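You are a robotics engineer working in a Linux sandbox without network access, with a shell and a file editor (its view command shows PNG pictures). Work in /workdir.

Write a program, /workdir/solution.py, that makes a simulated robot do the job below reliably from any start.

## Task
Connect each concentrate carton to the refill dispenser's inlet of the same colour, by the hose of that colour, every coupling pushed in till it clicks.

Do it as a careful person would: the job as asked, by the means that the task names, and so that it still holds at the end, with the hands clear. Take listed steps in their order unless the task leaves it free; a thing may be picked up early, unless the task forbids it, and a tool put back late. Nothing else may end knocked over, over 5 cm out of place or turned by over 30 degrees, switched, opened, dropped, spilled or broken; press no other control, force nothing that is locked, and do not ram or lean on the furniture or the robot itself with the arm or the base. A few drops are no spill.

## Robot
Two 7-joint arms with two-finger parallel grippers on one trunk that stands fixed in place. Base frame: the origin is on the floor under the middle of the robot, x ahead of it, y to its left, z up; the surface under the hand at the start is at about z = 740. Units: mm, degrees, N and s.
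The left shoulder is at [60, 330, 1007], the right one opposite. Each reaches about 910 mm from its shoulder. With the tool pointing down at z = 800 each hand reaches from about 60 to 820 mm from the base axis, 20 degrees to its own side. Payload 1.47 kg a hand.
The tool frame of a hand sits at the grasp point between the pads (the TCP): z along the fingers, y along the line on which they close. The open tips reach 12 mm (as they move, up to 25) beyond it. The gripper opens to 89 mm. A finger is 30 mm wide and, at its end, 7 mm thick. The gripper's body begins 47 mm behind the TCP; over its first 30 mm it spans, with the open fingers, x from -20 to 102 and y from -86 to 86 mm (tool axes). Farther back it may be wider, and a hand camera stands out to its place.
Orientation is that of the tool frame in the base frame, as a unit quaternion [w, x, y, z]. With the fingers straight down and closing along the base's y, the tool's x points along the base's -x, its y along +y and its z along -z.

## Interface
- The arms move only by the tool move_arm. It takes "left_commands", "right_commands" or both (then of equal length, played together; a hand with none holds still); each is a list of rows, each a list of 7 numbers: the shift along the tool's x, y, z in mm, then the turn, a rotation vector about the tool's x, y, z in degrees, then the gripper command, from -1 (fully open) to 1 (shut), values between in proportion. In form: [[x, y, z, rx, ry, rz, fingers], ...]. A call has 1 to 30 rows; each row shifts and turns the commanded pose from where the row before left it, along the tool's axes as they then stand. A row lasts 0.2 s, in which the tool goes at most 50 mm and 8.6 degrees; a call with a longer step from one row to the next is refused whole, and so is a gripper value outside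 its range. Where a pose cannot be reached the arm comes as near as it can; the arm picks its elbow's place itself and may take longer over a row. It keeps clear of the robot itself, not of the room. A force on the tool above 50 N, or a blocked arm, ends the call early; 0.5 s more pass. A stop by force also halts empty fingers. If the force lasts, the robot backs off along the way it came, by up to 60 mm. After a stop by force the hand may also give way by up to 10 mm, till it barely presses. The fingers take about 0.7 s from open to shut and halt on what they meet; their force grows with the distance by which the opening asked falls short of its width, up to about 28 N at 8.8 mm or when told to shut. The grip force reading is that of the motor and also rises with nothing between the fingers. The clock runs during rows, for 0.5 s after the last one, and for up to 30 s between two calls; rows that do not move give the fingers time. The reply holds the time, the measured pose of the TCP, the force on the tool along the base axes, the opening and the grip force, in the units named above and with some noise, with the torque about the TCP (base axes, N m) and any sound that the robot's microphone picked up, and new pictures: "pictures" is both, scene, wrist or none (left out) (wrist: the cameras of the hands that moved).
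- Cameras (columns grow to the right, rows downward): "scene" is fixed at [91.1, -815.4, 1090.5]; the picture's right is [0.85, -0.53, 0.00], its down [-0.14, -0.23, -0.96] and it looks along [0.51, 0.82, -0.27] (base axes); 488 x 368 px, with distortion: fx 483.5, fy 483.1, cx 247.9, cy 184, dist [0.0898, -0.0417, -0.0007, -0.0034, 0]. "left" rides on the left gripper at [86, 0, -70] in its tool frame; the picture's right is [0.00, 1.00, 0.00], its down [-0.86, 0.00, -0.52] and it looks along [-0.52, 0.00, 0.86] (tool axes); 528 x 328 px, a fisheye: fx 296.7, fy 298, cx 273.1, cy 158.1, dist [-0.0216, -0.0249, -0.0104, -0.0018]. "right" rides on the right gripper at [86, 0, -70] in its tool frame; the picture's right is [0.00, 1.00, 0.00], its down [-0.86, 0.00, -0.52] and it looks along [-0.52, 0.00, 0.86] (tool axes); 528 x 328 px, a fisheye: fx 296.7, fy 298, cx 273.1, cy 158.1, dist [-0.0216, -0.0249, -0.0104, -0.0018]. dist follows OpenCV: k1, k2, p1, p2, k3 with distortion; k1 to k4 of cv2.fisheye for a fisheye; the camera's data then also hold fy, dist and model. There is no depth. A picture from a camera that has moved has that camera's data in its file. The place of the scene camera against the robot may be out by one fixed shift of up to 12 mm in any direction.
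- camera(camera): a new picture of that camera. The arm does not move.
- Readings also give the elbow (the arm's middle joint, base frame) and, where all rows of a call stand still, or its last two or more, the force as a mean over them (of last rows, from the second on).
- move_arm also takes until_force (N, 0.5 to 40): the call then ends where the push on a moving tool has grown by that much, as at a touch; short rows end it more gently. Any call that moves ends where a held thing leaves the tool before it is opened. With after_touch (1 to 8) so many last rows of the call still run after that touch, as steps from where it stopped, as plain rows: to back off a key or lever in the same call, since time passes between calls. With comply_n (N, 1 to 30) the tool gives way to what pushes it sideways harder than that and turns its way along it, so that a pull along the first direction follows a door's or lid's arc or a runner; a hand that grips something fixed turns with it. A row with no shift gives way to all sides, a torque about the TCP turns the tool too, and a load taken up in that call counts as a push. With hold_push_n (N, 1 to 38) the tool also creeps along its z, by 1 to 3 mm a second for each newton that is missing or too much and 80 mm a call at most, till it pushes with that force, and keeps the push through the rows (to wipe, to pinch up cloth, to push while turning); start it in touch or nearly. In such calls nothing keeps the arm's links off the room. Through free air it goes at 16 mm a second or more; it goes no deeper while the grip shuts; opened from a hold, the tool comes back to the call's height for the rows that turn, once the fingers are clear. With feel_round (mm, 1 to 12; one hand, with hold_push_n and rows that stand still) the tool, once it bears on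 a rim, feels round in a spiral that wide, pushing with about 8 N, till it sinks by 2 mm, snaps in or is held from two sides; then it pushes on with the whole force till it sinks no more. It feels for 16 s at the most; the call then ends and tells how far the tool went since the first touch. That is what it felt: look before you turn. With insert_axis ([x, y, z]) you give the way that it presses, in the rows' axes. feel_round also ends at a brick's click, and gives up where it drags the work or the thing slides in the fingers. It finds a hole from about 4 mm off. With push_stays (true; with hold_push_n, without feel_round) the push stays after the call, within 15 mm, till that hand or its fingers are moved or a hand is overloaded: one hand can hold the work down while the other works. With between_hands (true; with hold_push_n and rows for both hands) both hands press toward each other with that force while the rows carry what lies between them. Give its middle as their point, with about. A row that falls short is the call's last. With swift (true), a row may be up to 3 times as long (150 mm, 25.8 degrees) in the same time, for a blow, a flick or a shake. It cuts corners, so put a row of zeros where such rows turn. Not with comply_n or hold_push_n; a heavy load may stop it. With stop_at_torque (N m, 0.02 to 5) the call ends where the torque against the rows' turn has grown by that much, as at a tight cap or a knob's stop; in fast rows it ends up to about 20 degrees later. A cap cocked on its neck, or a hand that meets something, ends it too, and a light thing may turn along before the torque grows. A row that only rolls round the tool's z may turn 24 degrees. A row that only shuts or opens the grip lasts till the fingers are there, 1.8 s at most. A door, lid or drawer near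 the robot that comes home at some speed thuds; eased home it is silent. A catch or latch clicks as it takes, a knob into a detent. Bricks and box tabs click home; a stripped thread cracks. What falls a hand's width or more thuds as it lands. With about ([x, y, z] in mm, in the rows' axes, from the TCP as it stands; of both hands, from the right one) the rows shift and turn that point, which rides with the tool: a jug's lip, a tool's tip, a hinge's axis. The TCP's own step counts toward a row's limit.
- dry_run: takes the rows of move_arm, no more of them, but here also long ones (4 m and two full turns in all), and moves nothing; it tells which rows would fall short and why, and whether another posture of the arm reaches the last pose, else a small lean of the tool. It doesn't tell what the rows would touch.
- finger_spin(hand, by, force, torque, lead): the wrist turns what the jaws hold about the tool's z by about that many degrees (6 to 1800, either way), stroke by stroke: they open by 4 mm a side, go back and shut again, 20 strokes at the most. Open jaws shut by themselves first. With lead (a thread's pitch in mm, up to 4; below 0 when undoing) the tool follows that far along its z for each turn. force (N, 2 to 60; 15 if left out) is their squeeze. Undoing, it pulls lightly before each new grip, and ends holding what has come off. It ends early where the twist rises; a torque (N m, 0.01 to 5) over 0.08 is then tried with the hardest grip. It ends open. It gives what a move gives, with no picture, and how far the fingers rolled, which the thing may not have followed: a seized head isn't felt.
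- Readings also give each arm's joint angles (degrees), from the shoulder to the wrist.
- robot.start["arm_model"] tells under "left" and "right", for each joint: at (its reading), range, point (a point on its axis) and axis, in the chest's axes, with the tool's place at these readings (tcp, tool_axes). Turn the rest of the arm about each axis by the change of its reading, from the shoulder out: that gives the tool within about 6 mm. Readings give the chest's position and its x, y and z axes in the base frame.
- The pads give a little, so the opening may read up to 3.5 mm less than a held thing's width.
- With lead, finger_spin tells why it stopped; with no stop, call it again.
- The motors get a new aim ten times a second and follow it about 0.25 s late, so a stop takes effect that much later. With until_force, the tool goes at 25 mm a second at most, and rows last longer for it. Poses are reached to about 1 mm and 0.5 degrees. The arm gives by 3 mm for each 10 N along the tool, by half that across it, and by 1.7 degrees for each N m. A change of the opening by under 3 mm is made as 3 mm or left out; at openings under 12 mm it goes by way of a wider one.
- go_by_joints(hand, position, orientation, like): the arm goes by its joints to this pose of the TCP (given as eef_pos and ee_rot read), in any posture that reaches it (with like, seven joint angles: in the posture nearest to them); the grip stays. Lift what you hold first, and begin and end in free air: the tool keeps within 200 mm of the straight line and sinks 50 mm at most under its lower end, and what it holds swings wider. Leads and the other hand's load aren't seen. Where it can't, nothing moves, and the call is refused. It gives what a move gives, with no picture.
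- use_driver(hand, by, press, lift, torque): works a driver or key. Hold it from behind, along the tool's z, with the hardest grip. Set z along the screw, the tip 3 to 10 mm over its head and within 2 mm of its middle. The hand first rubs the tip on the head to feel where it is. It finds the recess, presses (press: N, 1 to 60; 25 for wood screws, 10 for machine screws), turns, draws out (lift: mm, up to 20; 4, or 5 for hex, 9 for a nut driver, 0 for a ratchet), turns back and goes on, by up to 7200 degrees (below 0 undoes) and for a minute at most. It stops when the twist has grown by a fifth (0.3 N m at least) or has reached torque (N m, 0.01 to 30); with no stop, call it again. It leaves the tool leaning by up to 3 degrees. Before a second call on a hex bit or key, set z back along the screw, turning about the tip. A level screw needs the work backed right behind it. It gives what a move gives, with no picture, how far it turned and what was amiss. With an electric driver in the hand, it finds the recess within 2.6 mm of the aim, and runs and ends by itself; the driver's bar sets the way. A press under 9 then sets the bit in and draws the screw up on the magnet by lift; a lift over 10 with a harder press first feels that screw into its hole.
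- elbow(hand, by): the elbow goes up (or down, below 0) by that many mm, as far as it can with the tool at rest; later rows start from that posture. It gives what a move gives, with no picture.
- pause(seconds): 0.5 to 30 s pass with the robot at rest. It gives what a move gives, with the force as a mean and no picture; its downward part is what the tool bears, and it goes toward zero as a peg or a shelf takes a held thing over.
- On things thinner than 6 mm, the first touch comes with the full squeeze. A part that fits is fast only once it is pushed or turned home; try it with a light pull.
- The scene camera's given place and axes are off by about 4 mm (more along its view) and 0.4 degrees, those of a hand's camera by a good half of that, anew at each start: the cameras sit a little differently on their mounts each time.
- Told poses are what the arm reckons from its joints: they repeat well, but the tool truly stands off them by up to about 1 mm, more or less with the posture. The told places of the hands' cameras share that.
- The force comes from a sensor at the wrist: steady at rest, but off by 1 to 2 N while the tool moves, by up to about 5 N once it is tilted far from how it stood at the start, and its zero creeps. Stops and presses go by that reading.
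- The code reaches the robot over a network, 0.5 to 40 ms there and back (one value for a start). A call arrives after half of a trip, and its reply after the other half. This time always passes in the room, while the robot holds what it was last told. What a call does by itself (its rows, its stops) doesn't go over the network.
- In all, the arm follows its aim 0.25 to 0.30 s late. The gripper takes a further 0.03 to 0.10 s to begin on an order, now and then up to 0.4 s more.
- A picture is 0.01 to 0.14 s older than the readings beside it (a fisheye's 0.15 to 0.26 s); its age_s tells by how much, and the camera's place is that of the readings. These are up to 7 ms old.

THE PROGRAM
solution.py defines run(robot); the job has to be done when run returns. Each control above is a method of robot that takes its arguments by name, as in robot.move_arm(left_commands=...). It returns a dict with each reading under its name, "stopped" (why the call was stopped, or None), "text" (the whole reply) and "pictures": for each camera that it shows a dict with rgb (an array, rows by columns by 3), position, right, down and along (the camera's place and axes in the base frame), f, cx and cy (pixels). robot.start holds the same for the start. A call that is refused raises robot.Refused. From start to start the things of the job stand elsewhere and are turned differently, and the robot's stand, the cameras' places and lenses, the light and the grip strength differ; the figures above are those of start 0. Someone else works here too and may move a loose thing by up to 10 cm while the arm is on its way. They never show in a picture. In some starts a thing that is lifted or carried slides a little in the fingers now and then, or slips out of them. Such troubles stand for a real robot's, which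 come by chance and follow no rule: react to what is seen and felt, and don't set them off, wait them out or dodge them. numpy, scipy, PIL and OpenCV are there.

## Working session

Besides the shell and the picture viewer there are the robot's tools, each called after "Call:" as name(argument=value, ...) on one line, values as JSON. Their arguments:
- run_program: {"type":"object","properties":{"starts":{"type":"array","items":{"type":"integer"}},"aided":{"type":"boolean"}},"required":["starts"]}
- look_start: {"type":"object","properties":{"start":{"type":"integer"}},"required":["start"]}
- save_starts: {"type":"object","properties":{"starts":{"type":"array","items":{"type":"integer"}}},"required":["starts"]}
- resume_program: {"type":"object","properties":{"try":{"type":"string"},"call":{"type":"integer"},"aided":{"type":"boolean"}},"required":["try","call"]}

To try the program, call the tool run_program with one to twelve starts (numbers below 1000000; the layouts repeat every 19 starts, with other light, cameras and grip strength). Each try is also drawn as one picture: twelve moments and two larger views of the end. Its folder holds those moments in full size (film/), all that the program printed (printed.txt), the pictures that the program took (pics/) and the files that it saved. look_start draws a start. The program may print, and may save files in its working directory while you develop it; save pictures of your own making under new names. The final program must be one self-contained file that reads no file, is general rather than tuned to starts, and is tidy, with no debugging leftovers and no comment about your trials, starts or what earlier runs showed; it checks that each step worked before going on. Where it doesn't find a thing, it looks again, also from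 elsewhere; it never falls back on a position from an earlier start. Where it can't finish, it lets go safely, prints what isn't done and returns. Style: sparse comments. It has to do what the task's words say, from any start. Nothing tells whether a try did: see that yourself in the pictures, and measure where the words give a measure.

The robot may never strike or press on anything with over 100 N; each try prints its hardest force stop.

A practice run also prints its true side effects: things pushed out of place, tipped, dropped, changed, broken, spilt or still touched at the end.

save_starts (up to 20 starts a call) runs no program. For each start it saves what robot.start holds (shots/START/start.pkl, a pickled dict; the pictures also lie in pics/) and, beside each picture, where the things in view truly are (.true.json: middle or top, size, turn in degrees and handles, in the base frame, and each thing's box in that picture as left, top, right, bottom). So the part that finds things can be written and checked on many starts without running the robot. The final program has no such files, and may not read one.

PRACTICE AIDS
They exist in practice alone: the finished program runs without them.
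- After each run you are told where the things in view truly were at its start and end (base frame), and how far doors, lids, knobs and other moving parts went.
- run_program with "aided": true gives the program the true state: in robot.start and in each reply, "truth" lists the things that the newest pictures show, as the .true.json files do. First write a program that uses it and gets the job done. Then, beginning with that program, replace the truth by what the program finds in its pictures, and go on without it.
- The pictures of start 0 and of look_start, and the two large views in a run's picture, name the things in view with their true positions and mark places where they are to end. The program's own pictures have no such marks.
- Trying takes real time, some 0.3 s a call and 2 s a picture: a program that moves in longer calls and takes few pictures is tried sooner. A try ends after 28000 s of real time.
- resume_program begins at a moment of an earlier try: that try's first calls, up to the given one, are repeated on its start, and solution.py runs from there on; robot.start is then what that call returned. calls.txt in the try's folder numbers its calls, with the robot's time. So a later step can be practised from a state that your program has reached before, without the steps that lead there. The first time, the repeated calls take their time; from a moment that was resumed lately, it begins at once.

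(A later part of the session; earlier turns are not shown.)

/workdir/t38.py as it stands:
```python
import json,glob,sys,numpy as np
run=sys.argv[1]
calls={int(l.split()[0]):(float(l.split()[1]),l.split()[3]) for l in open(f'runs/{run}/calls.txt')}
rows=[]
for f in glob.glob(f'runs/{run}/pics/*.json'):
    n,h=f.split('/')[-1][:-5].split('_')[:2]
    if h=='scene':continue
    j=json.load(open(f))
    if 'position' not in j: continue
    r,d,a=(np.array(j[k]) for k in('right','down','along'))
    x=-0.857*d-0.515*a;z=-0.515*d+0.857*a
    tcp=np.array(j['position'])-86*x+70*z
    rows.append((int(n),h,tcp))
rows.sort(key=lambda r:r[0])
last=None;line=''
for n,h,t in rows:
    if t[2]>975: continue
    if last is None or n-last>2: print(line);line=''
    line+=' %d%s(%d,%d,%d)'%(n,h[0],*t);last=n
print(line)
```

Call:
run_program(starts=[210,211,212,213,214])

```text
start 210: the program ran to its end; ended at 4142 s after 2166 calls; force stops 1, the hardest at 50 N; side effects: none; picture: runs/047_start210/film.png
truly, at the start (base frame, mm): purple hose middle [363.0, 212.0, 744.0]; purple hose coupling middle [504.0, 219.0, 749.0], turned -103.0 degrees; purple hose coupling middle [485.0, 142.0, 749.0], turned -104.0 degrees; blue hose middle [313.0, 250.0, 746.0]; blue hose coupling middle [392.0, 370.0, 749.0], turned -47.0 degrees; blue hose coupling middle [421.0, 326.0, 750.0], turned -38.0 degrees; pink hose middle [342.0, 3.0, 746.0]; pink hose coupling middle [457.0, 94.0, 749.0], turned -67.0 degrees; pink hose coupling middle [475.0, 19.0, 749.0], turned -63.0 degrees; green hose middle [315.0, -149.0, 744.0]; green hose coupling middle [389.0, -256.0, 749.0], turned -123.0 degrees; green hose coupling middle [454.0, -208.0, 749.0],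 turned -126.0 degrees; yellow hose middle [306.0, -102.0, 748.0]; yellow hose coupling middle [435.0, -82.0, 750.0], turned -66.0 degrees; yellow hose coupling middle [436.0, -52.0, 750.0], turned -82.0 degrees; floor cleaner carton middle [632.0, 245.0, 790.0], turned -90.0 degrees
truly, at the end (base frame, mm): purple hose middle [432.0, 198.0, 764.0]; purple hose coupling middle [538.0, 340.0, 780.0], turned -87.0 degrees; purple hose coupling middle [539.0, 34.0, 780.0], turned -142.0 degrees; blue hose middle [419.0, 99.0, 765.0]; blue hose coupling middle [538.0, 242.0, 780.0], turned -87.0 degrees; blue hose coupling middle [539.0, -45.0, 780.0], turned -92.0 degrees; pink hose middle [465.0, 33.0, 773.0]; pink hose coupling middle [539.0, 154.0, 780.0], turned -88.0 degrees; pink hose coupling middle [539.0, 74.0, 779.0], turned -89.0 degrees; green hose middle [407.0, -85.0, 757.0]; green hose coupling middle [539.0, -165.0, 780.0], turned -90.0 degrees; green hose coupling middle [539.0, -6.0, 779.0], turned -89.0 degrees; yellow hose middle [417.0, -166.0, 762.0]; yellow hose coupling middle [539.0, -298.0, 780.0], turned -92.0 degrees; yellow hose coupling middle [539.0, -85.0, 780.0], turned -92.0 degrees; bleach carton middle [632.0, 344.0, 790.0], turned -88.0 degrees
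Done: every coupling has clicked in.

start 211: the program ran to its end; ended at 1728 s after 958 calls; force stops 0; side effects: none; picture: runs/047_start211/film.png
truly, at the start (base frame, mm): purple hose middle [365.0, 107.0, 744.0]; purple hose coupling middle [487.0, 178.0, 749.0], turned -76.0 degrees; purple hose coupling middle [506.0, 100.0, 749.0], turned -76.0 degrees; blue hose middle [404.0, 249.0, 744.0]; blue hose coupling middle [519.0, 331.0, 749.0], turned -71.0 degrees; blue hose coupling middle [545.0, 256.0, 749.0], turned -71.0 degrees; pink hose middle [404.0, -27.0, 744.0]; pink hose coupling middle [544.0, 11.0, 749.0], turned -89.0 degrees; pink hose coupling middle [534.0, -64.0, 749.0], turned -89.0 degrees; green hose middle [336.0, -207.0, 745.0]; green hose coupling middle [472.0, -238.0, 749.0], turned -87.0 degrees; green hose coupling middle [472.0, -165.0, 749.0], turned -88.0 degrees; yellow hose middle [358.0, -183.0, 744.0]; yellow hose coupling middle [506.0, -175.0, 749.0], turned -73.0 degrees; yellow hose coupling middle [468.0, -117.0, 749.0], turned -81.0 degrees; refill dispenser middle [683.0, -55.0, 875.0], turned -90.0 degrees
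truly, at the end (base frame, mm): purple hose middle [473.0, 135.0, 759.0]; purple hose coupling middle [589.0, 285.0, 780.0], turned -88.0 degrees; purple hose coupling middle [589.0, -14.0, 780.0], turned -92.0 degrees; blue hose middle [472.0, 51.0, 761.0]; blue hose coupling middle [589.0, 195.0, 780.0], turned -90.0 degrees; blue hose coupling middle [589.0, -94.0, 780.0], turned -91.0 degrees; pink hose middle [455.0, 65.0, 761.0]; pink hose coupling middle [589.0, 106.0, 780.0], turned -90.0 degrees; pink hose coupling middle [589.0, 25.0, 780.0], turned -90.0 degrees; green hose middle [457.0, -137.0, 760.0]; green hose coupling middle [589.0, -215.0, 780.0], turned -90.0 degrees; green hose coupling middle [589.0, -55.0, 780.0], turned -89.0 degrees; yellow hose middle [458.0, -214.0, 759.0]; yellow hose coupling middle [589.0, -305.0, 780.0], turned -90.0 degrees; yellow hose coupling middle [589.0, -135.0, 780.0], turned -89.0 degrees; sweeper wheel middle [590.0, 632.0, 770.0], turned -90.0 degrees
Done: every coupling has clicked in.

start 212: the program ran to its end; ended at 1644 s after 921 calls; force stops 0; side effects: none; picture: runs/047_start212/film.png
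truly, at the start (base frame, mm): purple hose middle [273.0, 68.0, 744.0]; purple hose coupling middle [403.0, 124.0, 749.0], turned -83.0 degrees; purple hose coupling middle [413.0, 45.0, 749.0], turned -83.0 degrees; blue hose middle [316.0, 304.0, 744.0]; blue hose coupling middle [436.0, 379.0, 749.0], turned -75.0 degrees; blue hose coupling middle [457.0, 301.0, 749.0], turned -75.0 degrees; pink hose middle [356.0, 57.0, 745.0]; pink hose coupling middle [494.0, 97.0, 749.0], turned -96.0 degrees; pink hose coupling middle [486.0, 17.0, 749.0], turned -96.0 degrees; green hose middle [329.0, -209.0, 744.0]; green hose coupling middle [441.0, -288.0, 749.0], turned -109.0 degrees; green hose coupling middle [475.0, -215.0, 749.0], turned -106.0 degrees; yellow hose middle [354.0, -78.0, 744.0]; yellow hose coupling middle [493.0, -115.0, 749.0], turned -89.0 degrees; yellow hose coupling middle [486.0, -35.0, 749.0], turned -88.0 degrees; hand wash carton middle [632.0, 155.0, 790.0], turned -90.0 degrees
truly, at the end (base frame, mm): purple hose middle [423.0, 185.0, 758.0]; purple hose coupling middle [539.0, 335.0, 780.0], turned -88.0 degrees; purple hose coupling middle [539.0, 36.0, 780.0], turned -92.0 degrees; blue hose middle [420.0, 101.0, 764.0]; blue hose coupling middle [539.0, 245.0, 780.0], turned -89.0 degrees; blue hose coupling middle [539.0, -44.0, 780.0], turned -92.0 degrees; pink hose middle [407.0, 113.0, 759.0]; pink hose coupling middle [539.0, 155.0, 780.0], turned -90.0 degrees; pink hose coupling middle [539.0, 76.0, 780.0], turned -90.0 degrees; green hose middle [407.0, -82.0, 763.0]; green hose coupling middle [539.0, -165.0, 780.0], turned -90.0 degrees; green hose coupling middle [539.0, -5.0, 780.0], turned -90.0 degrees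; yellow hose middle [407.0, -168.0, 759.0]; yellow hose coupling middle [539.0, -255.0, 780.0], turned -90.0 degrees; yellow hose coupling middle [539.0, -85.0, 780.0], turned -90.0 degrees; bleach carton middle [633.0, 335.0, 790.0], turned -90.0 degrees
Done: every coupling has clicked in.

start 213: the program ran to its end; ended at 1582 s after 888 calls; force stops 0; side effects: none; picture: runs/047_start213/film.png
truly, at the start (base frame, mm): purple hose middle [460.0, -19.0, 745.0]; purple hose coupling middle [545.0, 95.0, 749.0], turned -51.0 degrees; purple hose coupling middle [585.0, 37.0, 749.0], turned -50.0 degrees; blue hose middle [414.0, 295.0, 744.0]; blue hose coupling middle [550.0, 258.0, 749.0], turned -122.0 degrees; blue hose coupling middle [508.0, 190.0, 749.0], turned -122.0 degrees; pink hose middle [438.0, -92.0, 745.0]; pink hose coupling middle [557.0, -132.0, 750.0], turned -123.0 degrees; pink hose coupling middle [569.0, -101.0, 749.0], turned -82.0 degrees; green hose middle [409.0, -280.0, 745.0]; green hose coupling middle [517.0, -382.0, 749.0], turned -120.0 degrees; green hose coupling middle [539.0, -306.0, 749.0], turned -124.0 degrees; yellow hose middle [406.0, -251.0, 751.0]; yellow hose coupling middle [541.0, -265.0, 750.0], turned 79.0 degrees; yellow hose coupling middle [529.0, -224.0, 749.0], turned 112.0 degrees; refill dispenser middle [733.0, -105.0, 875.0], turned -90.0 degrees
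truly, at the end (base frame, mm): purple hose middle [522.0, 86.0, 765.0]; purple hose coupling middle [639.0, 235.0, 780.0], turned -88.0 degrees; purple hose coupling middle [639.0, -64.0, 780.0], turned -92.0 degrees; blue hose middle [521.0, 2.0, 764.0]; blue hose coupling middle [639.0, 145.0, 780.0], turned -89.0 degrees; blue hose coupling middle [639.0, -144.0, 780.0], turned -91.0 degrees; pink hose middle [517.0, 10.0, 762.0]; pink hose coupling middle [639.0, -24.0, 780.0], turned -91.0 degrees; pink hose coupling middle [639.0, 55.0, 780.0], turned -89.0 degrees; green hose middle [526.0, -186.0, 774.0]; green hose coupling middle [639.0, -105.0, 780.0], turned -89.0 degrees; green hose coupling middle [639.0, -265.0, 780.0], turned -90.0 degrees; yellow hose middle [524.0, -239.0, 774.0]; yellow hose coupling middle [639.0, -354.0, 780.0], turned 88.0 degrees; yellow hose coupling middle [639.0, -184.0, 780.0], turned 89.0 degrees; sweeper wheel middle [640.0, 582.0, 770.0], turned -90.0 degrees
Done: every coupling has clicked in.

start 214: the program ran to its end; ended at 1403 s after 786 calls; force stops 0; side effects: none; picture: runs/047_start214/film.png
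truly, at the start (base frame, mm): purple hose middle [353.0, 211.0, 745.0]; purple hose coupling middle [492.0, 211.0, 749.0], turned -108.0 degrees; purple hose coupling middle [473.0, 135.0, 749.0], turned -105.0 degrees; blue hose middle [300.0, 312.0, 745.0]; blue hose coupling middle [422.0, 380.0, 749.0], turned -75.0 degrees; blue hose coupling middle [428.0, 339.0, 749.0], turned -61.0 degrees; pink hose middle [311.0, 61.0, 744.0]; pink hose coupling middle [451.0, 80.0, 749.0], turned -99.0 degrees; pink hose coupling middle [439.0, 1.0, 749.0], turned -99.0 degrees; green hose middle [318.0, -149.0, 744.0]; green hose coupling middle [453.0, -190.0, 749.0], turned -90.0 degrees; green hose coupling middle [454.0, -110.0, 749.0], turned -91.0 degrees; yellow hose middle [311.0, -102.0, 745.0]; yellow hose coupling middle [446.0, -145.0, 749.0], turned -91.0 degrees; yellow hose coupling middle [447.0, -65.0, 749.0], turned -91.0 degrees; floor cleaner carton middle [632.0, 245.0, 790.0], turned -90.0 degrees
truly, at the end (base frame, mm): purple hose middle [424.0, 188.0, 762.0]; purple hose coupling middle [539.0, 339.0, 780.0], turned -89.0 degrees; purple hose coupling middle [539.0, 36.0, 780.0], turned -91.0 degrees; blue hose middle [421.0, 101.0, 764.0]; blue hose coupling middle [539.0, 245.0, 780.0], turned -89.0 degrees; blue hose coupling middle [539.0, -44.0, 780.0], turned -91.0 degrees; pink hose middle [407.0, 100.0, 757.0]; pink hose coupling middle [539.0, 155.0, 779.0], turned -90.0 degrees; pink hose coupling middle [539.0, 75.0, 780.0], turned -90.0 degrees; green hose middle [407.0, -85.0, 761.0]; green hose coupling middle [539.0, -165.0, 780.0], turned -90.0 degrees; green hose coupling middle [539.0, -5.0, 780.0], turned -90.0 degrees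; yellow hose middle [408.0, -174.0, 760.0]; yellow hose coupling middle [539.0, -259.0, 780.0], turned -90.0 degrees; yellow hose coupling middle [539.0, -85.0, 780.0], turned -90.0 degrees; bleach carton middle [633.0, 340.0, 790.0], turned -90.0 degrees
Done: every coupling has clicked in.
```

```bash
cd /workdir; md5sum solution.py; python3 t38.py 047_start210 | cut -c1-200; ls runs/047_start210/pics | grep png | sort -n | tail -4
```

```text
78604a6b1fe7a3c49f717319bb641821  solution.py

 3r(409,-270,955) 5r(409,-90,956)
 9l(409,270,956) 10l(410,91,955)
 25l(500,119,886) 26l(452,74,857) 28l(500,28,886) 30l(475,18,907) 32l(436,50,881) 33l(476,-30,880) 34l(444,4,872)
 49l(503,75,801)
 102r(388,-262,906) 103r(399,-214,851) 104r(344,-285,850) 106r(359,-240,840)
 134l(422,326,907) 135l(373,338,853) 136l(444,283,853) 137l(399,299,843)
 167r(475,-90,907) 168r(460,-43,882) 169r(448,-132,882) 170r(439,-85,873)
 196l(395,374,906) 197l(355,403,850) 198l(398,325,849) 199l(363,357,841)
 225l(464,286,908) 226l(437,329,881) 227l(450,239,882) 228l(428,282,872)
 254l(506,219,908) 255l(494,267,882) 256l(476,179,882) 257l(471,226,873)
 283l(497,290,886) 284l(449,244,857) 285l(497,199,886) 287l(457,360,906) 288l(421,394,882) 289l(457,311,882) 290l(425,346,872)
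 305l(504,244,802)
 356l(494,379,886) 357l(447,334,857) 359l(493,289,886) 361l(464,291,906) 362l(441,335,881) 363l(447,246,881) 364l(430,290,871)
 376l(500,335,802)
 420r(500,40,887) 421r(451,-5,857) 422r(499,-50,886) 424r(470,-210,905) 425r(450,-165,881) 426r(449,-255,880) 427r(434,-209,870)
 440r(502,-6,800)
 485r(452,-263,905) 486r(476,-220,881) 487r(405,-276,880) 488r(431,-237,870)
 515r(485,-215,886) 516r(435,-260,857) 517r(485,-306,886)
 528r(496,-251,885) 529r(448,-296,857) 530r(496,-341,885) 532r(464,-155,906) 533r(468,-108,881) 534r(427,-188,881) 535r(434,-141,871)
 547r(500,-291,801)
 610r(499,-124,888) 611r(451,-167,857) 612r(499,-212,886) 614r(485,-195,906) 615r(474,-147,881) 616r(455,-234,881) 617r(451,-188,872)
 630r(502,-167,802)
 706l(497,-39,886) 708l(449,-85,856) 709l(497,-129,885) 711l(480,59,911) 712l(433,72,885) 713l(502,16,885) 714l(458,32,876)
 741l(485,27,929) 742l(438,40,906) 743l(509,-14,906) 744l(463,0,895)
 768r(497,-41,888) 769r(450,-86,859) 770r(497,-131,887)
 773r(467,-47,920) 774r(429,-15,896) 775r(469,-96,896) 776r(435,-63,885)
 789r(503,-86,802)
 889l(500,80,886) 890l(452,35,857) 891l(500,-10,886) 893l(486,150,906) 894l(483,198,881) 895l(451,115,881) 896l(452,162,871)
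 907l(491,32,814)
 1086l(523,133,906) 1087l(486,167,881) 1088l(522,84,880) 1089l(491,119,871)
 1113l(500,-1,885) 1114l(452,-45,858) 1115l(500,-91,886) 1117l(519,170,907) 1118l(511,217,881) 1119l(489,131,882) 1120l(486,178,872)
 1133l(503,-46,803)
 1182l(500,80,885) 1183l(451,36,856) 1184l(501,-8,886) 1186l(453,124,918) 1187l(420,162,894) 1188l(445,75,893) 1189l(418,114,883)
 1214r(499,77,889) 1215r(449,32,858) 1216r(498,-12,888) 1218r(446,120,921) 1219r(429,145,887) 1221r(429,145,887) 1222r(434,73,866) 1223r(411,113,856)
 1241l(499,78,884) 1242l(451,34,857) 1243l(498,-10,885) 1245l(447,125,935) 1246l(419,166,881) 1247l(434,77,880) 1248l(411,119,870)
 1293l(499,78,886) 1294l(451,34,858) 1295l(500,-11,887) 1297l(420,118,925) 1298l(404,163,872) 1299l(396,75,871) 1300l(385,120,861)
 1313l(503,33,803)
 1455l(520,69,952) 1456l(472,77,926) 1457l(546,26,926) 1458l(501,39,916)
 1491l(497,157,908) 1492l(449,158,884) 1493l(530,121,883) 1494l(484,126,874)
 1507l(497,158,908) 1508l(448,156,882) 1509l(532,122,883) 1510l(483,125,872)
 1558l(470,121,907) 1559l(423,132,882) 1560l(493,77,881) 1561l(449,93,872)
 1582r(471,121,908) 1583r(424,132,883) 1584r(494,77,884) 1585r(449,93,873)
 1610l(476,131,908) 1611l(428,143,884) 1612l(500,88,883) 1613l(455,103,873)
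 1650l(491,135,908) 1651l(443,142,883) 1652l(519,94,882) 1653l(473,105,874)
 1695l(441,85,908) 1696l(396,109,853) 1697l(451,36,852) 1698l(411,64,843)
 1726l(359,99,905) 1727l(316,75,851) 1728l(405,82,849) 1729l(362,63,840)
 1769l(275,58,904) 1770l(249,15,849) 1771l(323,67,849) 1772l(295,28,839)
 1797l(497,200,885) 1798l(449,155,857) 1799l(497,109,885) 1801l(418,120,910) 1803l(368,118,855) 1804l(453,85,855) 1805l(406,88,845)
 1817l(501,155,800)
 1901l(498,80,888) 1902l(450,34,859) 1903l(498,-11,888) 1905l(443,181,907) 1906l(396,195,853) 1907l(464,136,852) 1908l(420,154,842)
 1931r(499,78,887) 1932r(451,32,858) 1933r(499,-12,888) 1935r(443,180,909) 1936r(395,195,854) 1937r(463,136,854) 1938r(420,153,843)
 1974r(497,78,886) 1975r(449,32,857) 1976r(498,-12,886) 1978r(445,191,908) 1979r(397,201,884) 1980r(471,149,884) 1981r(425,163,874)
 2018r(499,78,886) 2019r(449,33,857) 2020r(497,-12,887) 2022r(458,203,910) 2023r(410,210,885) 2024r(485,162,884) 2025r(439,173,875)
 2063r(499,79,885) 2064r(450,32,857) 2065r(499,-12,885) 2067r(469,213,906) 2068r(421,217,881) 2069r(500,174,880) 2070r(453,183,871)
 2110l(500,80,884) 2111l(453,35,855) 2112l(501,-10,884) 2114l(457,171,909) 2115l(408,180,884) 2116l(481,128,884) 2117l(437,142,874)
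 2135l(507,34,808)
2248_left.png
2248_right.png
2249_left.png
2249_right.png
```

View /workdir/runs/047_start210/film.png

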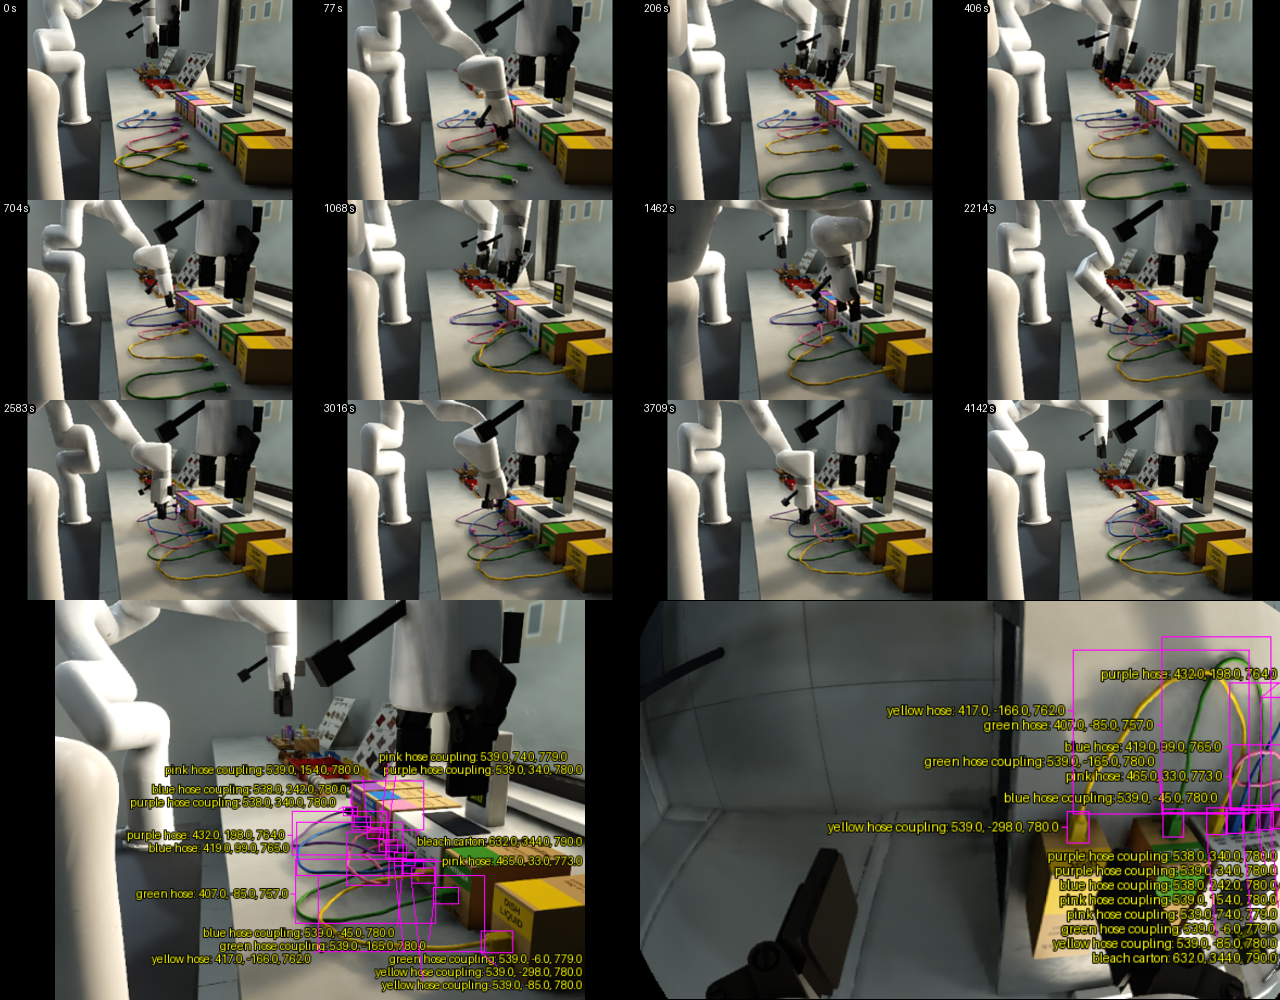

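```bash
cd /workdir && md5sum solution.py solution_047.py && wc -l solution.py && ls | head -100
```

```text
78604a6b1fe7a3c49f717319bb641821  solution.py
78604a6b1fe7a3c49f717319bb641821  solution_047.py
1682 solution.py
br.py
bt.sh
build.sh
cache
cam.py
dev.py
e10.py
e11.py
e12.py
e13.py
e14.py
e2.py
e3.py
e4.py
e5.py
e6.py
e7.py
e8.py
e9.py
ed.py
ex
final.sh
k2.py
kin.py
lg.py
m1.py
m2.py
m3.py
m4.py
m5.py
mont.py
pics
runs
shots
show.py
solution.py
solution_028.py
solution_038.py
solution_047.py
solution_before_tidy.py
src
src_038
src_before_tidy
st.sh
start0
sv.py
t1.py
t10.py
t11.py
t12.py
t13.py
t14.py
t15.py
t16.py
t17.py
t18.py
t19.py
t2.py
t20.py
t21.py
t22.py
t23.py
t24.py
t25.py
t26.py
t27.py
t28.py
t29.py
t3.py
t30.py
t31.py
t32.py
t33.py
t34.py
t35.py
t36.py
t37.py
t38.py
t39.py
t4.py
t40.py
t41.py
t42.py
t43.py
t44.py
t45.py
t46.py
t47.py
t48.py
t5.py
t6.py
t7.py
t8.py
t9.py
top.py
tr.py
v
```

Call:
run_program(starts=[215,216,217,218,219])

```text
start 215: the program ran to its end; ended at 2319 s after 1161 calls; force stops 0; side effects: none; picture: runs/048_start215/film.png
truly, at the start (base frame, mm): purple hose middle [334.0, 28.0, 747.0]; purple hose coupling middle [457.0, 107.0, 749.0], turned -72.0 degrees; purple hose coupling middle [471.0, 25.0, 750.0], turned -73.0 degrees; blue hose middle [282.0, 187.0, 744.0]; blue hose coupling middle [391.0, 277.0, 749.0], turned -67.0 degrees; blue hose coupling middle [422.0, 204.0, 749.0], turned -67.0 degrees; pink hose middle [353.0, -28.0, 744.0]; pink hose coupling middle [501.0, -36.0, 749.0], turned -108.0 degrees; pink hose coupling middle [461.0, -104.0, 749.0], turned -104.0 degrees; green hose middle [312.0, -418.0, 744.0]; green hose coupling middle [451.0, -395.0,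 749.0], turned -64.0 degrees; green hose coupling middle [416.0, -323.0, 749.0], turned -64.0 degrees; yellow hose middle [365.0, -275.0, 744.0]; yellow hose coupling middle [508.0, -300.0, 749.0], turned -77.0 degrees; yellow hose coupling middle [490.0, -222.0, 749.0], turned -77.0 degrees; hand wash carton middle [632.0, 55.0, 790.0], turned -90.0 degrees
truly, at the end (base frame, mm): purple hose middle [423.0, 75.0, 766.0]; purple hose coupling middle [537.0, 239.0, 780.0], turned -84.0 degrees; purple hose coupling middle [539.0, -65.0, 780.0], turned -91.0 degrees; blue hose middle [428.0, 16.0, 771.0]; blue hose coupling middle [539.0, 145.0, 780.0], turned -90.0 degrees; blue hose coupling middle [539.0, -144.0, 780.0], turned -92.0 degrees; pink hose middle [432.0, -20.0, 765.0]; pink hose coupling middle [539.0, 54.0, 780.0], turned -88.0 degrees; pink hose coupling middle [539.0, -25.0, 780.0], turned -89.0 degrees; green hose middle [406.0, -183.0, 765.0]; green hose coupling middle [539.0, -265.0, 780.0], turned -91.0 degrees; green hose coupling middle [539.0, -105.0, 780.0], turned -90.0 degrees; yellow hose middle [408.0, -260.0, 759.0]; yellow hose coupling middle [539.0, -355.0, 780.0], turned -90.0 degrees; yellow hose coupling middle [539.0, -185.0, 780.0], turned -89.0 degrees; sweeper wheel middle [541.0, 582.0, 770.0], turned -90.0 degrees
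Done: every coupling has clicked in.

start 216: the program ran to its end; ended at 1608 s after 828 calls; force stops 0; side effects: none; picture: runs/048_start216/film.png
truly, at the start (base frame, mm): purple hose middle [479.0, 92.0, 746.0]; purple hose coupling middle [612.0, 126.0, 749.0], turned -91.0 degrees; purple hose coupling middle [615.0, 69.0, 749.0], turned -84.0 degrees; blue hose middle [505.0, 269.0, 744.0]; blue hose coupling middle [634.0, 324.0, 749.0], turned -83.0 degrees; blue hose coupling middle [644.0, 245.0, 749.0], turned -83.0 degrees; pink hose middle [488.0, 66.0, 746.0]; pink hose coupling middle [634.0, 88.0, 749.0], turned -93.0 degrees; pink hose coupling middle [611.0, 30.0, 749.0], turned -87.0 degrees; green hose middle [473.0, -215.0, 744.0]; green hose coupling middle [583.0, -305.0, 749.0], turned -113.0 degrees; green hose coupling middle [614.0, -231.0, 749.0], turned -113.0 degrees; yellow hose middle [503.0, -42.0, 744.0]; yellow hose coupling middle [608.0, -137.0, 749.0], turned -118.0 degrees; yellow hose coupling middle [639.0, -72.0, 749.0], turned -116.0 degrees; whitener carton middle [783.0, -165.0, 790.0], turned -90.0 degrees
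truly, at the end (base frame, mm): purple hose middle [572.0, 186.0, 766.0]; purple hose coupling middle [689.0, 335.0, 780.0], turned -89.0 degrees; purple hose coupling middle [689.0, 35.0, 780.0], turned -91.0 degrees; blue hose middle [571.0, 102.0, 764.0]; blue hose coupling middle [689.0, 245.0, 780.0], turned -89.0 degrees; blue hose coupling middle [689.0, -45.0, 780.0], turned -91.0 degrees; pink hose middle [556.0, 104.0, 758.0]; pink hose coupling middle [689.0, 156.0, 780.0], turned -90.0 degrees; pink hose coupling middle [689.0, 75.0, 780.0], turned -90.0 degrees; green hose middle [557.0, -83.0, 758.0]; green hose coupling middle [689.0, -165.0, 780.0], turned -90.0 degrees; green hose coupling middle [689.0, -5.0, 780.0], turned -90.0 degrees; yellow hose middle [557.0, -169.0, 760.0]; yellow hose coupling middle [689.0, -255.0, 780.0], turned -90.0 degrees; yellow hose coupling middle [689.0, -86.0, 780.0], turned -89.0 degrees
Done: every coupling has clicked in.

start 217: the program ran to its end; ended at 3529 s after 1492 calls; force stops 2, the hardest at 147 N; side effects: none; picture: runs/048_start217/film.png
truly, at the start (base frame, mm): purple hose middle [293.0, 211.0, 745.0]; purple hose coupling middle [435.0, 216.0, 749.0], turned -105.0 degrees; purple hose coupling middle [409.0, 126.0, 749.0], turned -111.0 degrees; blue hose middle [280.0, 247.0, 748.0]; blue hose coupling middle [326.0, 395.0, 750.0], turned -31.0 degrees; blue hose coupling middle [417.0, 294.0, 750.0], turned -54.0 degrees; pink hose middle [341.0, -1.0, 747.0]; pink hose coupling middle [472.0, 66.0, 749.0], turned -77.0 degrees; pink hose coupling middle [473.0, -11.0, 749.0], turned -76.0 degrees; green hose middle [319.0, -298.0, 744.0]; green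 hose coupling middle [458.0, -269.0, 749.0], turned -62.0 degrees; green hose coupling middle [420.0, -199.0, 749.0], turned -62.0 degrees; yellow hose middle [301.0, -108.0, 746.0]; yellow hose coupling middle [441.0, -149.0, 749.0], turned -93.0 degrees; yellow hose coupling middle [431.0, -88.0, 750.0], turned -99.0 degrees; whitener carton middle [632.0, -165.0, 790.0], turned -90.0 degrees
truly, at the end (base frame, mm): purple hose middle [403.0, 345.0, 752.0]; purple hose coupling middle [447.0, 230.0, 749.0], turned -165.0 degrees; purple hose coupling middle [539.0, 339.0, 780.0], turned -90.0 degrees; blue hose middle [361.0, 236.0, 753.0]; blue hose coupling middle [539.0, 248.0, 780.0], turned -91.0 degrees; blue hose coupling middle [370.0, 69.0, 750.0], turned -157.0 degrees; pink hose middle [409.0, 110.0, 759.0]; pink hose coupling middle [539.0, 164.0, 780.0], turned -89.0 degrees; pink hose coupling middle [538.0, 100.0, 780.0], turned -94.0 degrees; green hose middle [288.0, -361.0, 742.0]; green hose coupling middle [417.0, -296.0, 749.0], turned -39.0 degrees; green hose coupling middle [313.0, -205.0, 749.0], turned -25.0 degrees; yellow hose middle [388.0, -28.0, 756.0]; yellow hose coupling middle [456.0, -160.0, 749.0], turned -137.0 degrees; yellow hose coupling middle [525.0, -58.0, 780.0], turned -96.0 degrees; bleach carton middle [633.0, 339.0, 790.0], turned -90.0 degrees
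Not done: 1 of the purple hose's two couplings not clicked in.
Not done: 1 of the blue hose's two couplings not clicked in.
Not done: 2 of the green hose's two couplings not clicked in.
Not done: 1 of the yellow hose's two couplings not clicked in.

start 218: the program ran to its end; ended at 1346 s after 742 calls; force stops 0; side effects: none; picture: runs/048_start218/film.png
truly, at the start (base frame, mm): purple hose middle [386.0, 104.0, 744.0]; purple hose coupling middle [527.0, 114.0, 749.0], turned -102.0 degrees; purple hose coupling middle [510.0, 36.0, 749.0], turned -102.0 degrees; blue hose middle [448.0, 155.0, 747.0]; blue hose coupling middle [555.0, 221.0, 749.0], turned -58.0 degrees; blue hose coupling middle [597.0, 153.0, 749.0], turned -58.0 degrees; pink hose middle [458.0, -49.0, 744.0]; pink hose coupling middle [593.0, -6.0, 749.0], turned -89.0 degrees; pink hose coupling middle [594.0, -86.0, 749.0], turned -89.0 degrees; green hose middle [367.0, -203.0, 744.0]; green hose coupling middle [484.0, -282.0, 749.0], turned -108.0 degrees; green hose coupling middle [508.0, -206.0, 749.0], turned -108.0 degrees; yellow hose middle [468.0, -246.0, 750.0]; yellow hose coupling middle [598.0, -206.0, 749.0], turned -60.0 degrees; yellow hose coupling middle [558.0, -136.0, 749.0], turned -60.0 degrees; whitener carton middle [733.0, -265.0, 790.0], turned -90.0 degrees
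truly, at the end (base frame, mm): purple hose middle [523.0, 86.0, 763.0]; purple hose coupling middle [639.0, 235.0, 780.0], turned -89.0 degrees; purple hose coupling middle [639.0, -64.0, 780.0], turned -91.0 degrees; blue hose middle [524.0, 15.0, 768.0]; blue hose coupling middle [639.0, 145.0, 780.0], turned -89.0 degrees; blue hose coupling middle [639.0, -144.0, 780.0], turned -91.0 degrees; pink hose middle [506.0, 5.0, 758.0]; pink hose coupling middle [639.0, 56.0, 780.0], turned -90.0 degrees; pink hose coupling middle [639.0, -25.0, 780.0], turned -90.0 degrees; green hose middle [507.0, -182.0, 759.0]; green hose coupling middle [639.0, -266.0, 780.0], turned -90.0 degrees; green hose coupling middle [639.0, -105.0, 780.0], turned -90.0 degrees; yellow hose middle [509.0, -277.0, 763.0]; yellow hose coupling middle [639.0, -354.0, 780.0], turned -90.0 degrees; yellow hose coupling middle [639.0, -185.0, 780.0], turned -90.0 degrees; sweeper wheel middle [640.0, 582.0, 770.0], turned -90.0 degrees
Done: every coupling has clicked in.

start 219: the program ran to its end; ended at 1389 s after 752 calls; force stops 0; side effects: none; picture: runs/048_start219/film.png
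truly, at the start (base frame, mm): purple hose middle [445.0, 48.0, 744.0]; purple hose coupling middle [570.0, 118.0, 749.0], turned -75.0 degrees; purple hose coupling middle [576.0, 62.0, 749.0], turned -66.0 degrees; blue hose middle [436.0, 251.0, 744.0]; blue hose coupling middle [562.0, 314.0, 749.0], turned -80.0 degrees; blue hose coupling middle [576.0, 235.0, 749.0], turned -80.0 degrees; pink hose middle [430.0, -39.0, 748.0]; pink hose coupling middle [568.0, -27.0, 749.0], turned -99.0 degrees; pink hose coupling middle [560.0, -72.0, 749.0], turned -89.0 degrees; green hose middle [433.0, -420.0, 744.0]; green hose coupling middle [571.0, -389.0, 749.0], turned -61.0 degrees; green hose coupling middle [533.0, -319.0, 749.0], turned -61.0 degrees; yellow hose middle [471.0, -126.0, 746.0]; yellow hose coupling middle [547.0, -249.0, 749.0], turned -135.0 degrees; yellow hose coupling middle [585.0, -195.0, 749.0], turned -139.0 degrees
truly, at the end (base frame, mm): purple hose middle [523.0, 85.0, 760.0]; purple hose coupling middle [639.0, 235.0, 780.0], turned -88.0 degrees; purple hose coupling middle [639.0, -64.0, 780.0], turned -91.0 degrees; blue hose middle [538.0, -6.0, 776.0]; blue hose coupling middle [639.0, -144.0, 780.0], turned -90.0 degrees; blue hose coupling middle [639.0, 145.0, 780.0], turned -88.0 degrees; pink hose middle [526.0, -36.0, 759.0]; pink hose coupling middle [639.0, 55.0, 780.0], turned -89.0 degrees; pink hose coupling middle [639.0, -25.0, 780.0], turned -88.0 degrees; green hose middle [507.0, -184.0, 762.0]; green hose coupling middle [639.0, -265.0, 780.0], turned -91.0 degrees; green hose coupling middle [639.0, -105.0, 780.0], turned -89.0 degrees; yellow hose middle [525.0, -221.0, 761.0]; yellow hose coupling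 middle [639.0, -354.0, 780.0], turned -92.0 degrees; yellow hose coupling middle [639.0, -184.0, 780.0], turned -92.0 degrees; sweeper wheel middle [640.0, 582.0, 770.0], turned -90.0 degrees
Done: every coupling has clicked in.
```

```bash
cd /workdir && ls runs/048_start217 | head; cat runs/048_start217/printed.txt | head -20; wc -l runs/048_start217/calls.txt; grep -n -i "stop\|force" runs/048_start217/calls.txt | head -20; sed -n 1,5p runs/048_start217/calls.txt | cut -c1-250; cat t38.py; cat t39.py; cat t47.py
```

```text
calls.txt
film
film.png
pics
printed.txt
solution.py
Not done: 1 of the purple hose's two couplings not clicked in.
Not done: 1 of the blue hose's two couplings not clicked in.
Not done: 2 of the green hose's two couplings not clicked in.
Not done: 1 of the yellow hose's two couplings not clicked in.
1492 runs/048_start217/calls.txt
1 2.8 s move_arm
2 4.8 s move_arm
3 8.0 s move_arm
4 10.6 s move_arm
5 13.3 s move_arm
import json,glob,sys,numpy as np
run=sys.argv[1]
calls={int(l.split()[0]):(float(l.split()[1]),l.split()[3]) for l in open(f'runs/{run}/calls.txt')}
rows=[]
for f in glob.glob(f'runs/{run}/pics/*.json'):
    n,h=f.split('/')[-1][:-5].split('_')[:2]
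    if h=='scene':continue
    j=json.load(open(f))
    if 'position' not in j: continue
    r,d,a=(np.array(j[k]) for k in('right','down','along'))
    x=-0.857*d-0.515*a;z=-0.515*d+0.857*a
    tcp=np.array(j['position'])-86*x+70*z
    rows.append((int(n),h,tcp))
rows.sort(key=lambda r:r[0])
last=None;line=''
for n,h,t in rows:
    if t[2]>975: continue
    if last is None or n-last>2: print(line);line=''
    line+=' %d%s(%d,%d,%d)'%(n,h[0],*t);last=n
print(line)
import sys
L=[l.split() for l in open(f'/workdir/runs/{sys.argv[1]}/calls.txt')]
a,b=int(sys.argv[2]),int(sys.argv[3]);out=''
for p,l in zip(L,L[1:]):
    n=int(l[0])
    if a<=n<=b:
        d=float(l[1])-float(p[1])
        tag='' if l[3]=='move_arm' else l[3][:3].upper()
        out+=(' [%d]'%n if n%10==0 else '')+' %.1f%s'%(d,tag)
print(out)
import sys,cv2,glob,numpy as np
run=sys.argv[1]; ims=[]
for n in sys.argv[2:]:
    fs=sorted(glob.glob(f'runs/{run}/pics/{int(n):03d}_*.png'))
    fs=[f for f in fs if 'scene' not in f]
    im=cv2.imread(fs[-1]); im=np.uint8(255*(im/255.)**0.7); cv2.putText(im,n,(5,20),0,0.7,(0,255,255),2); ims.append(im)
while len(ims)%3: ims.append(ims[0]*0)
cv2.imwrite('v/a.png',np.vstack([np.hstack(ims[i:i+3]) for i in range(0,len(ims),3)]))
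```

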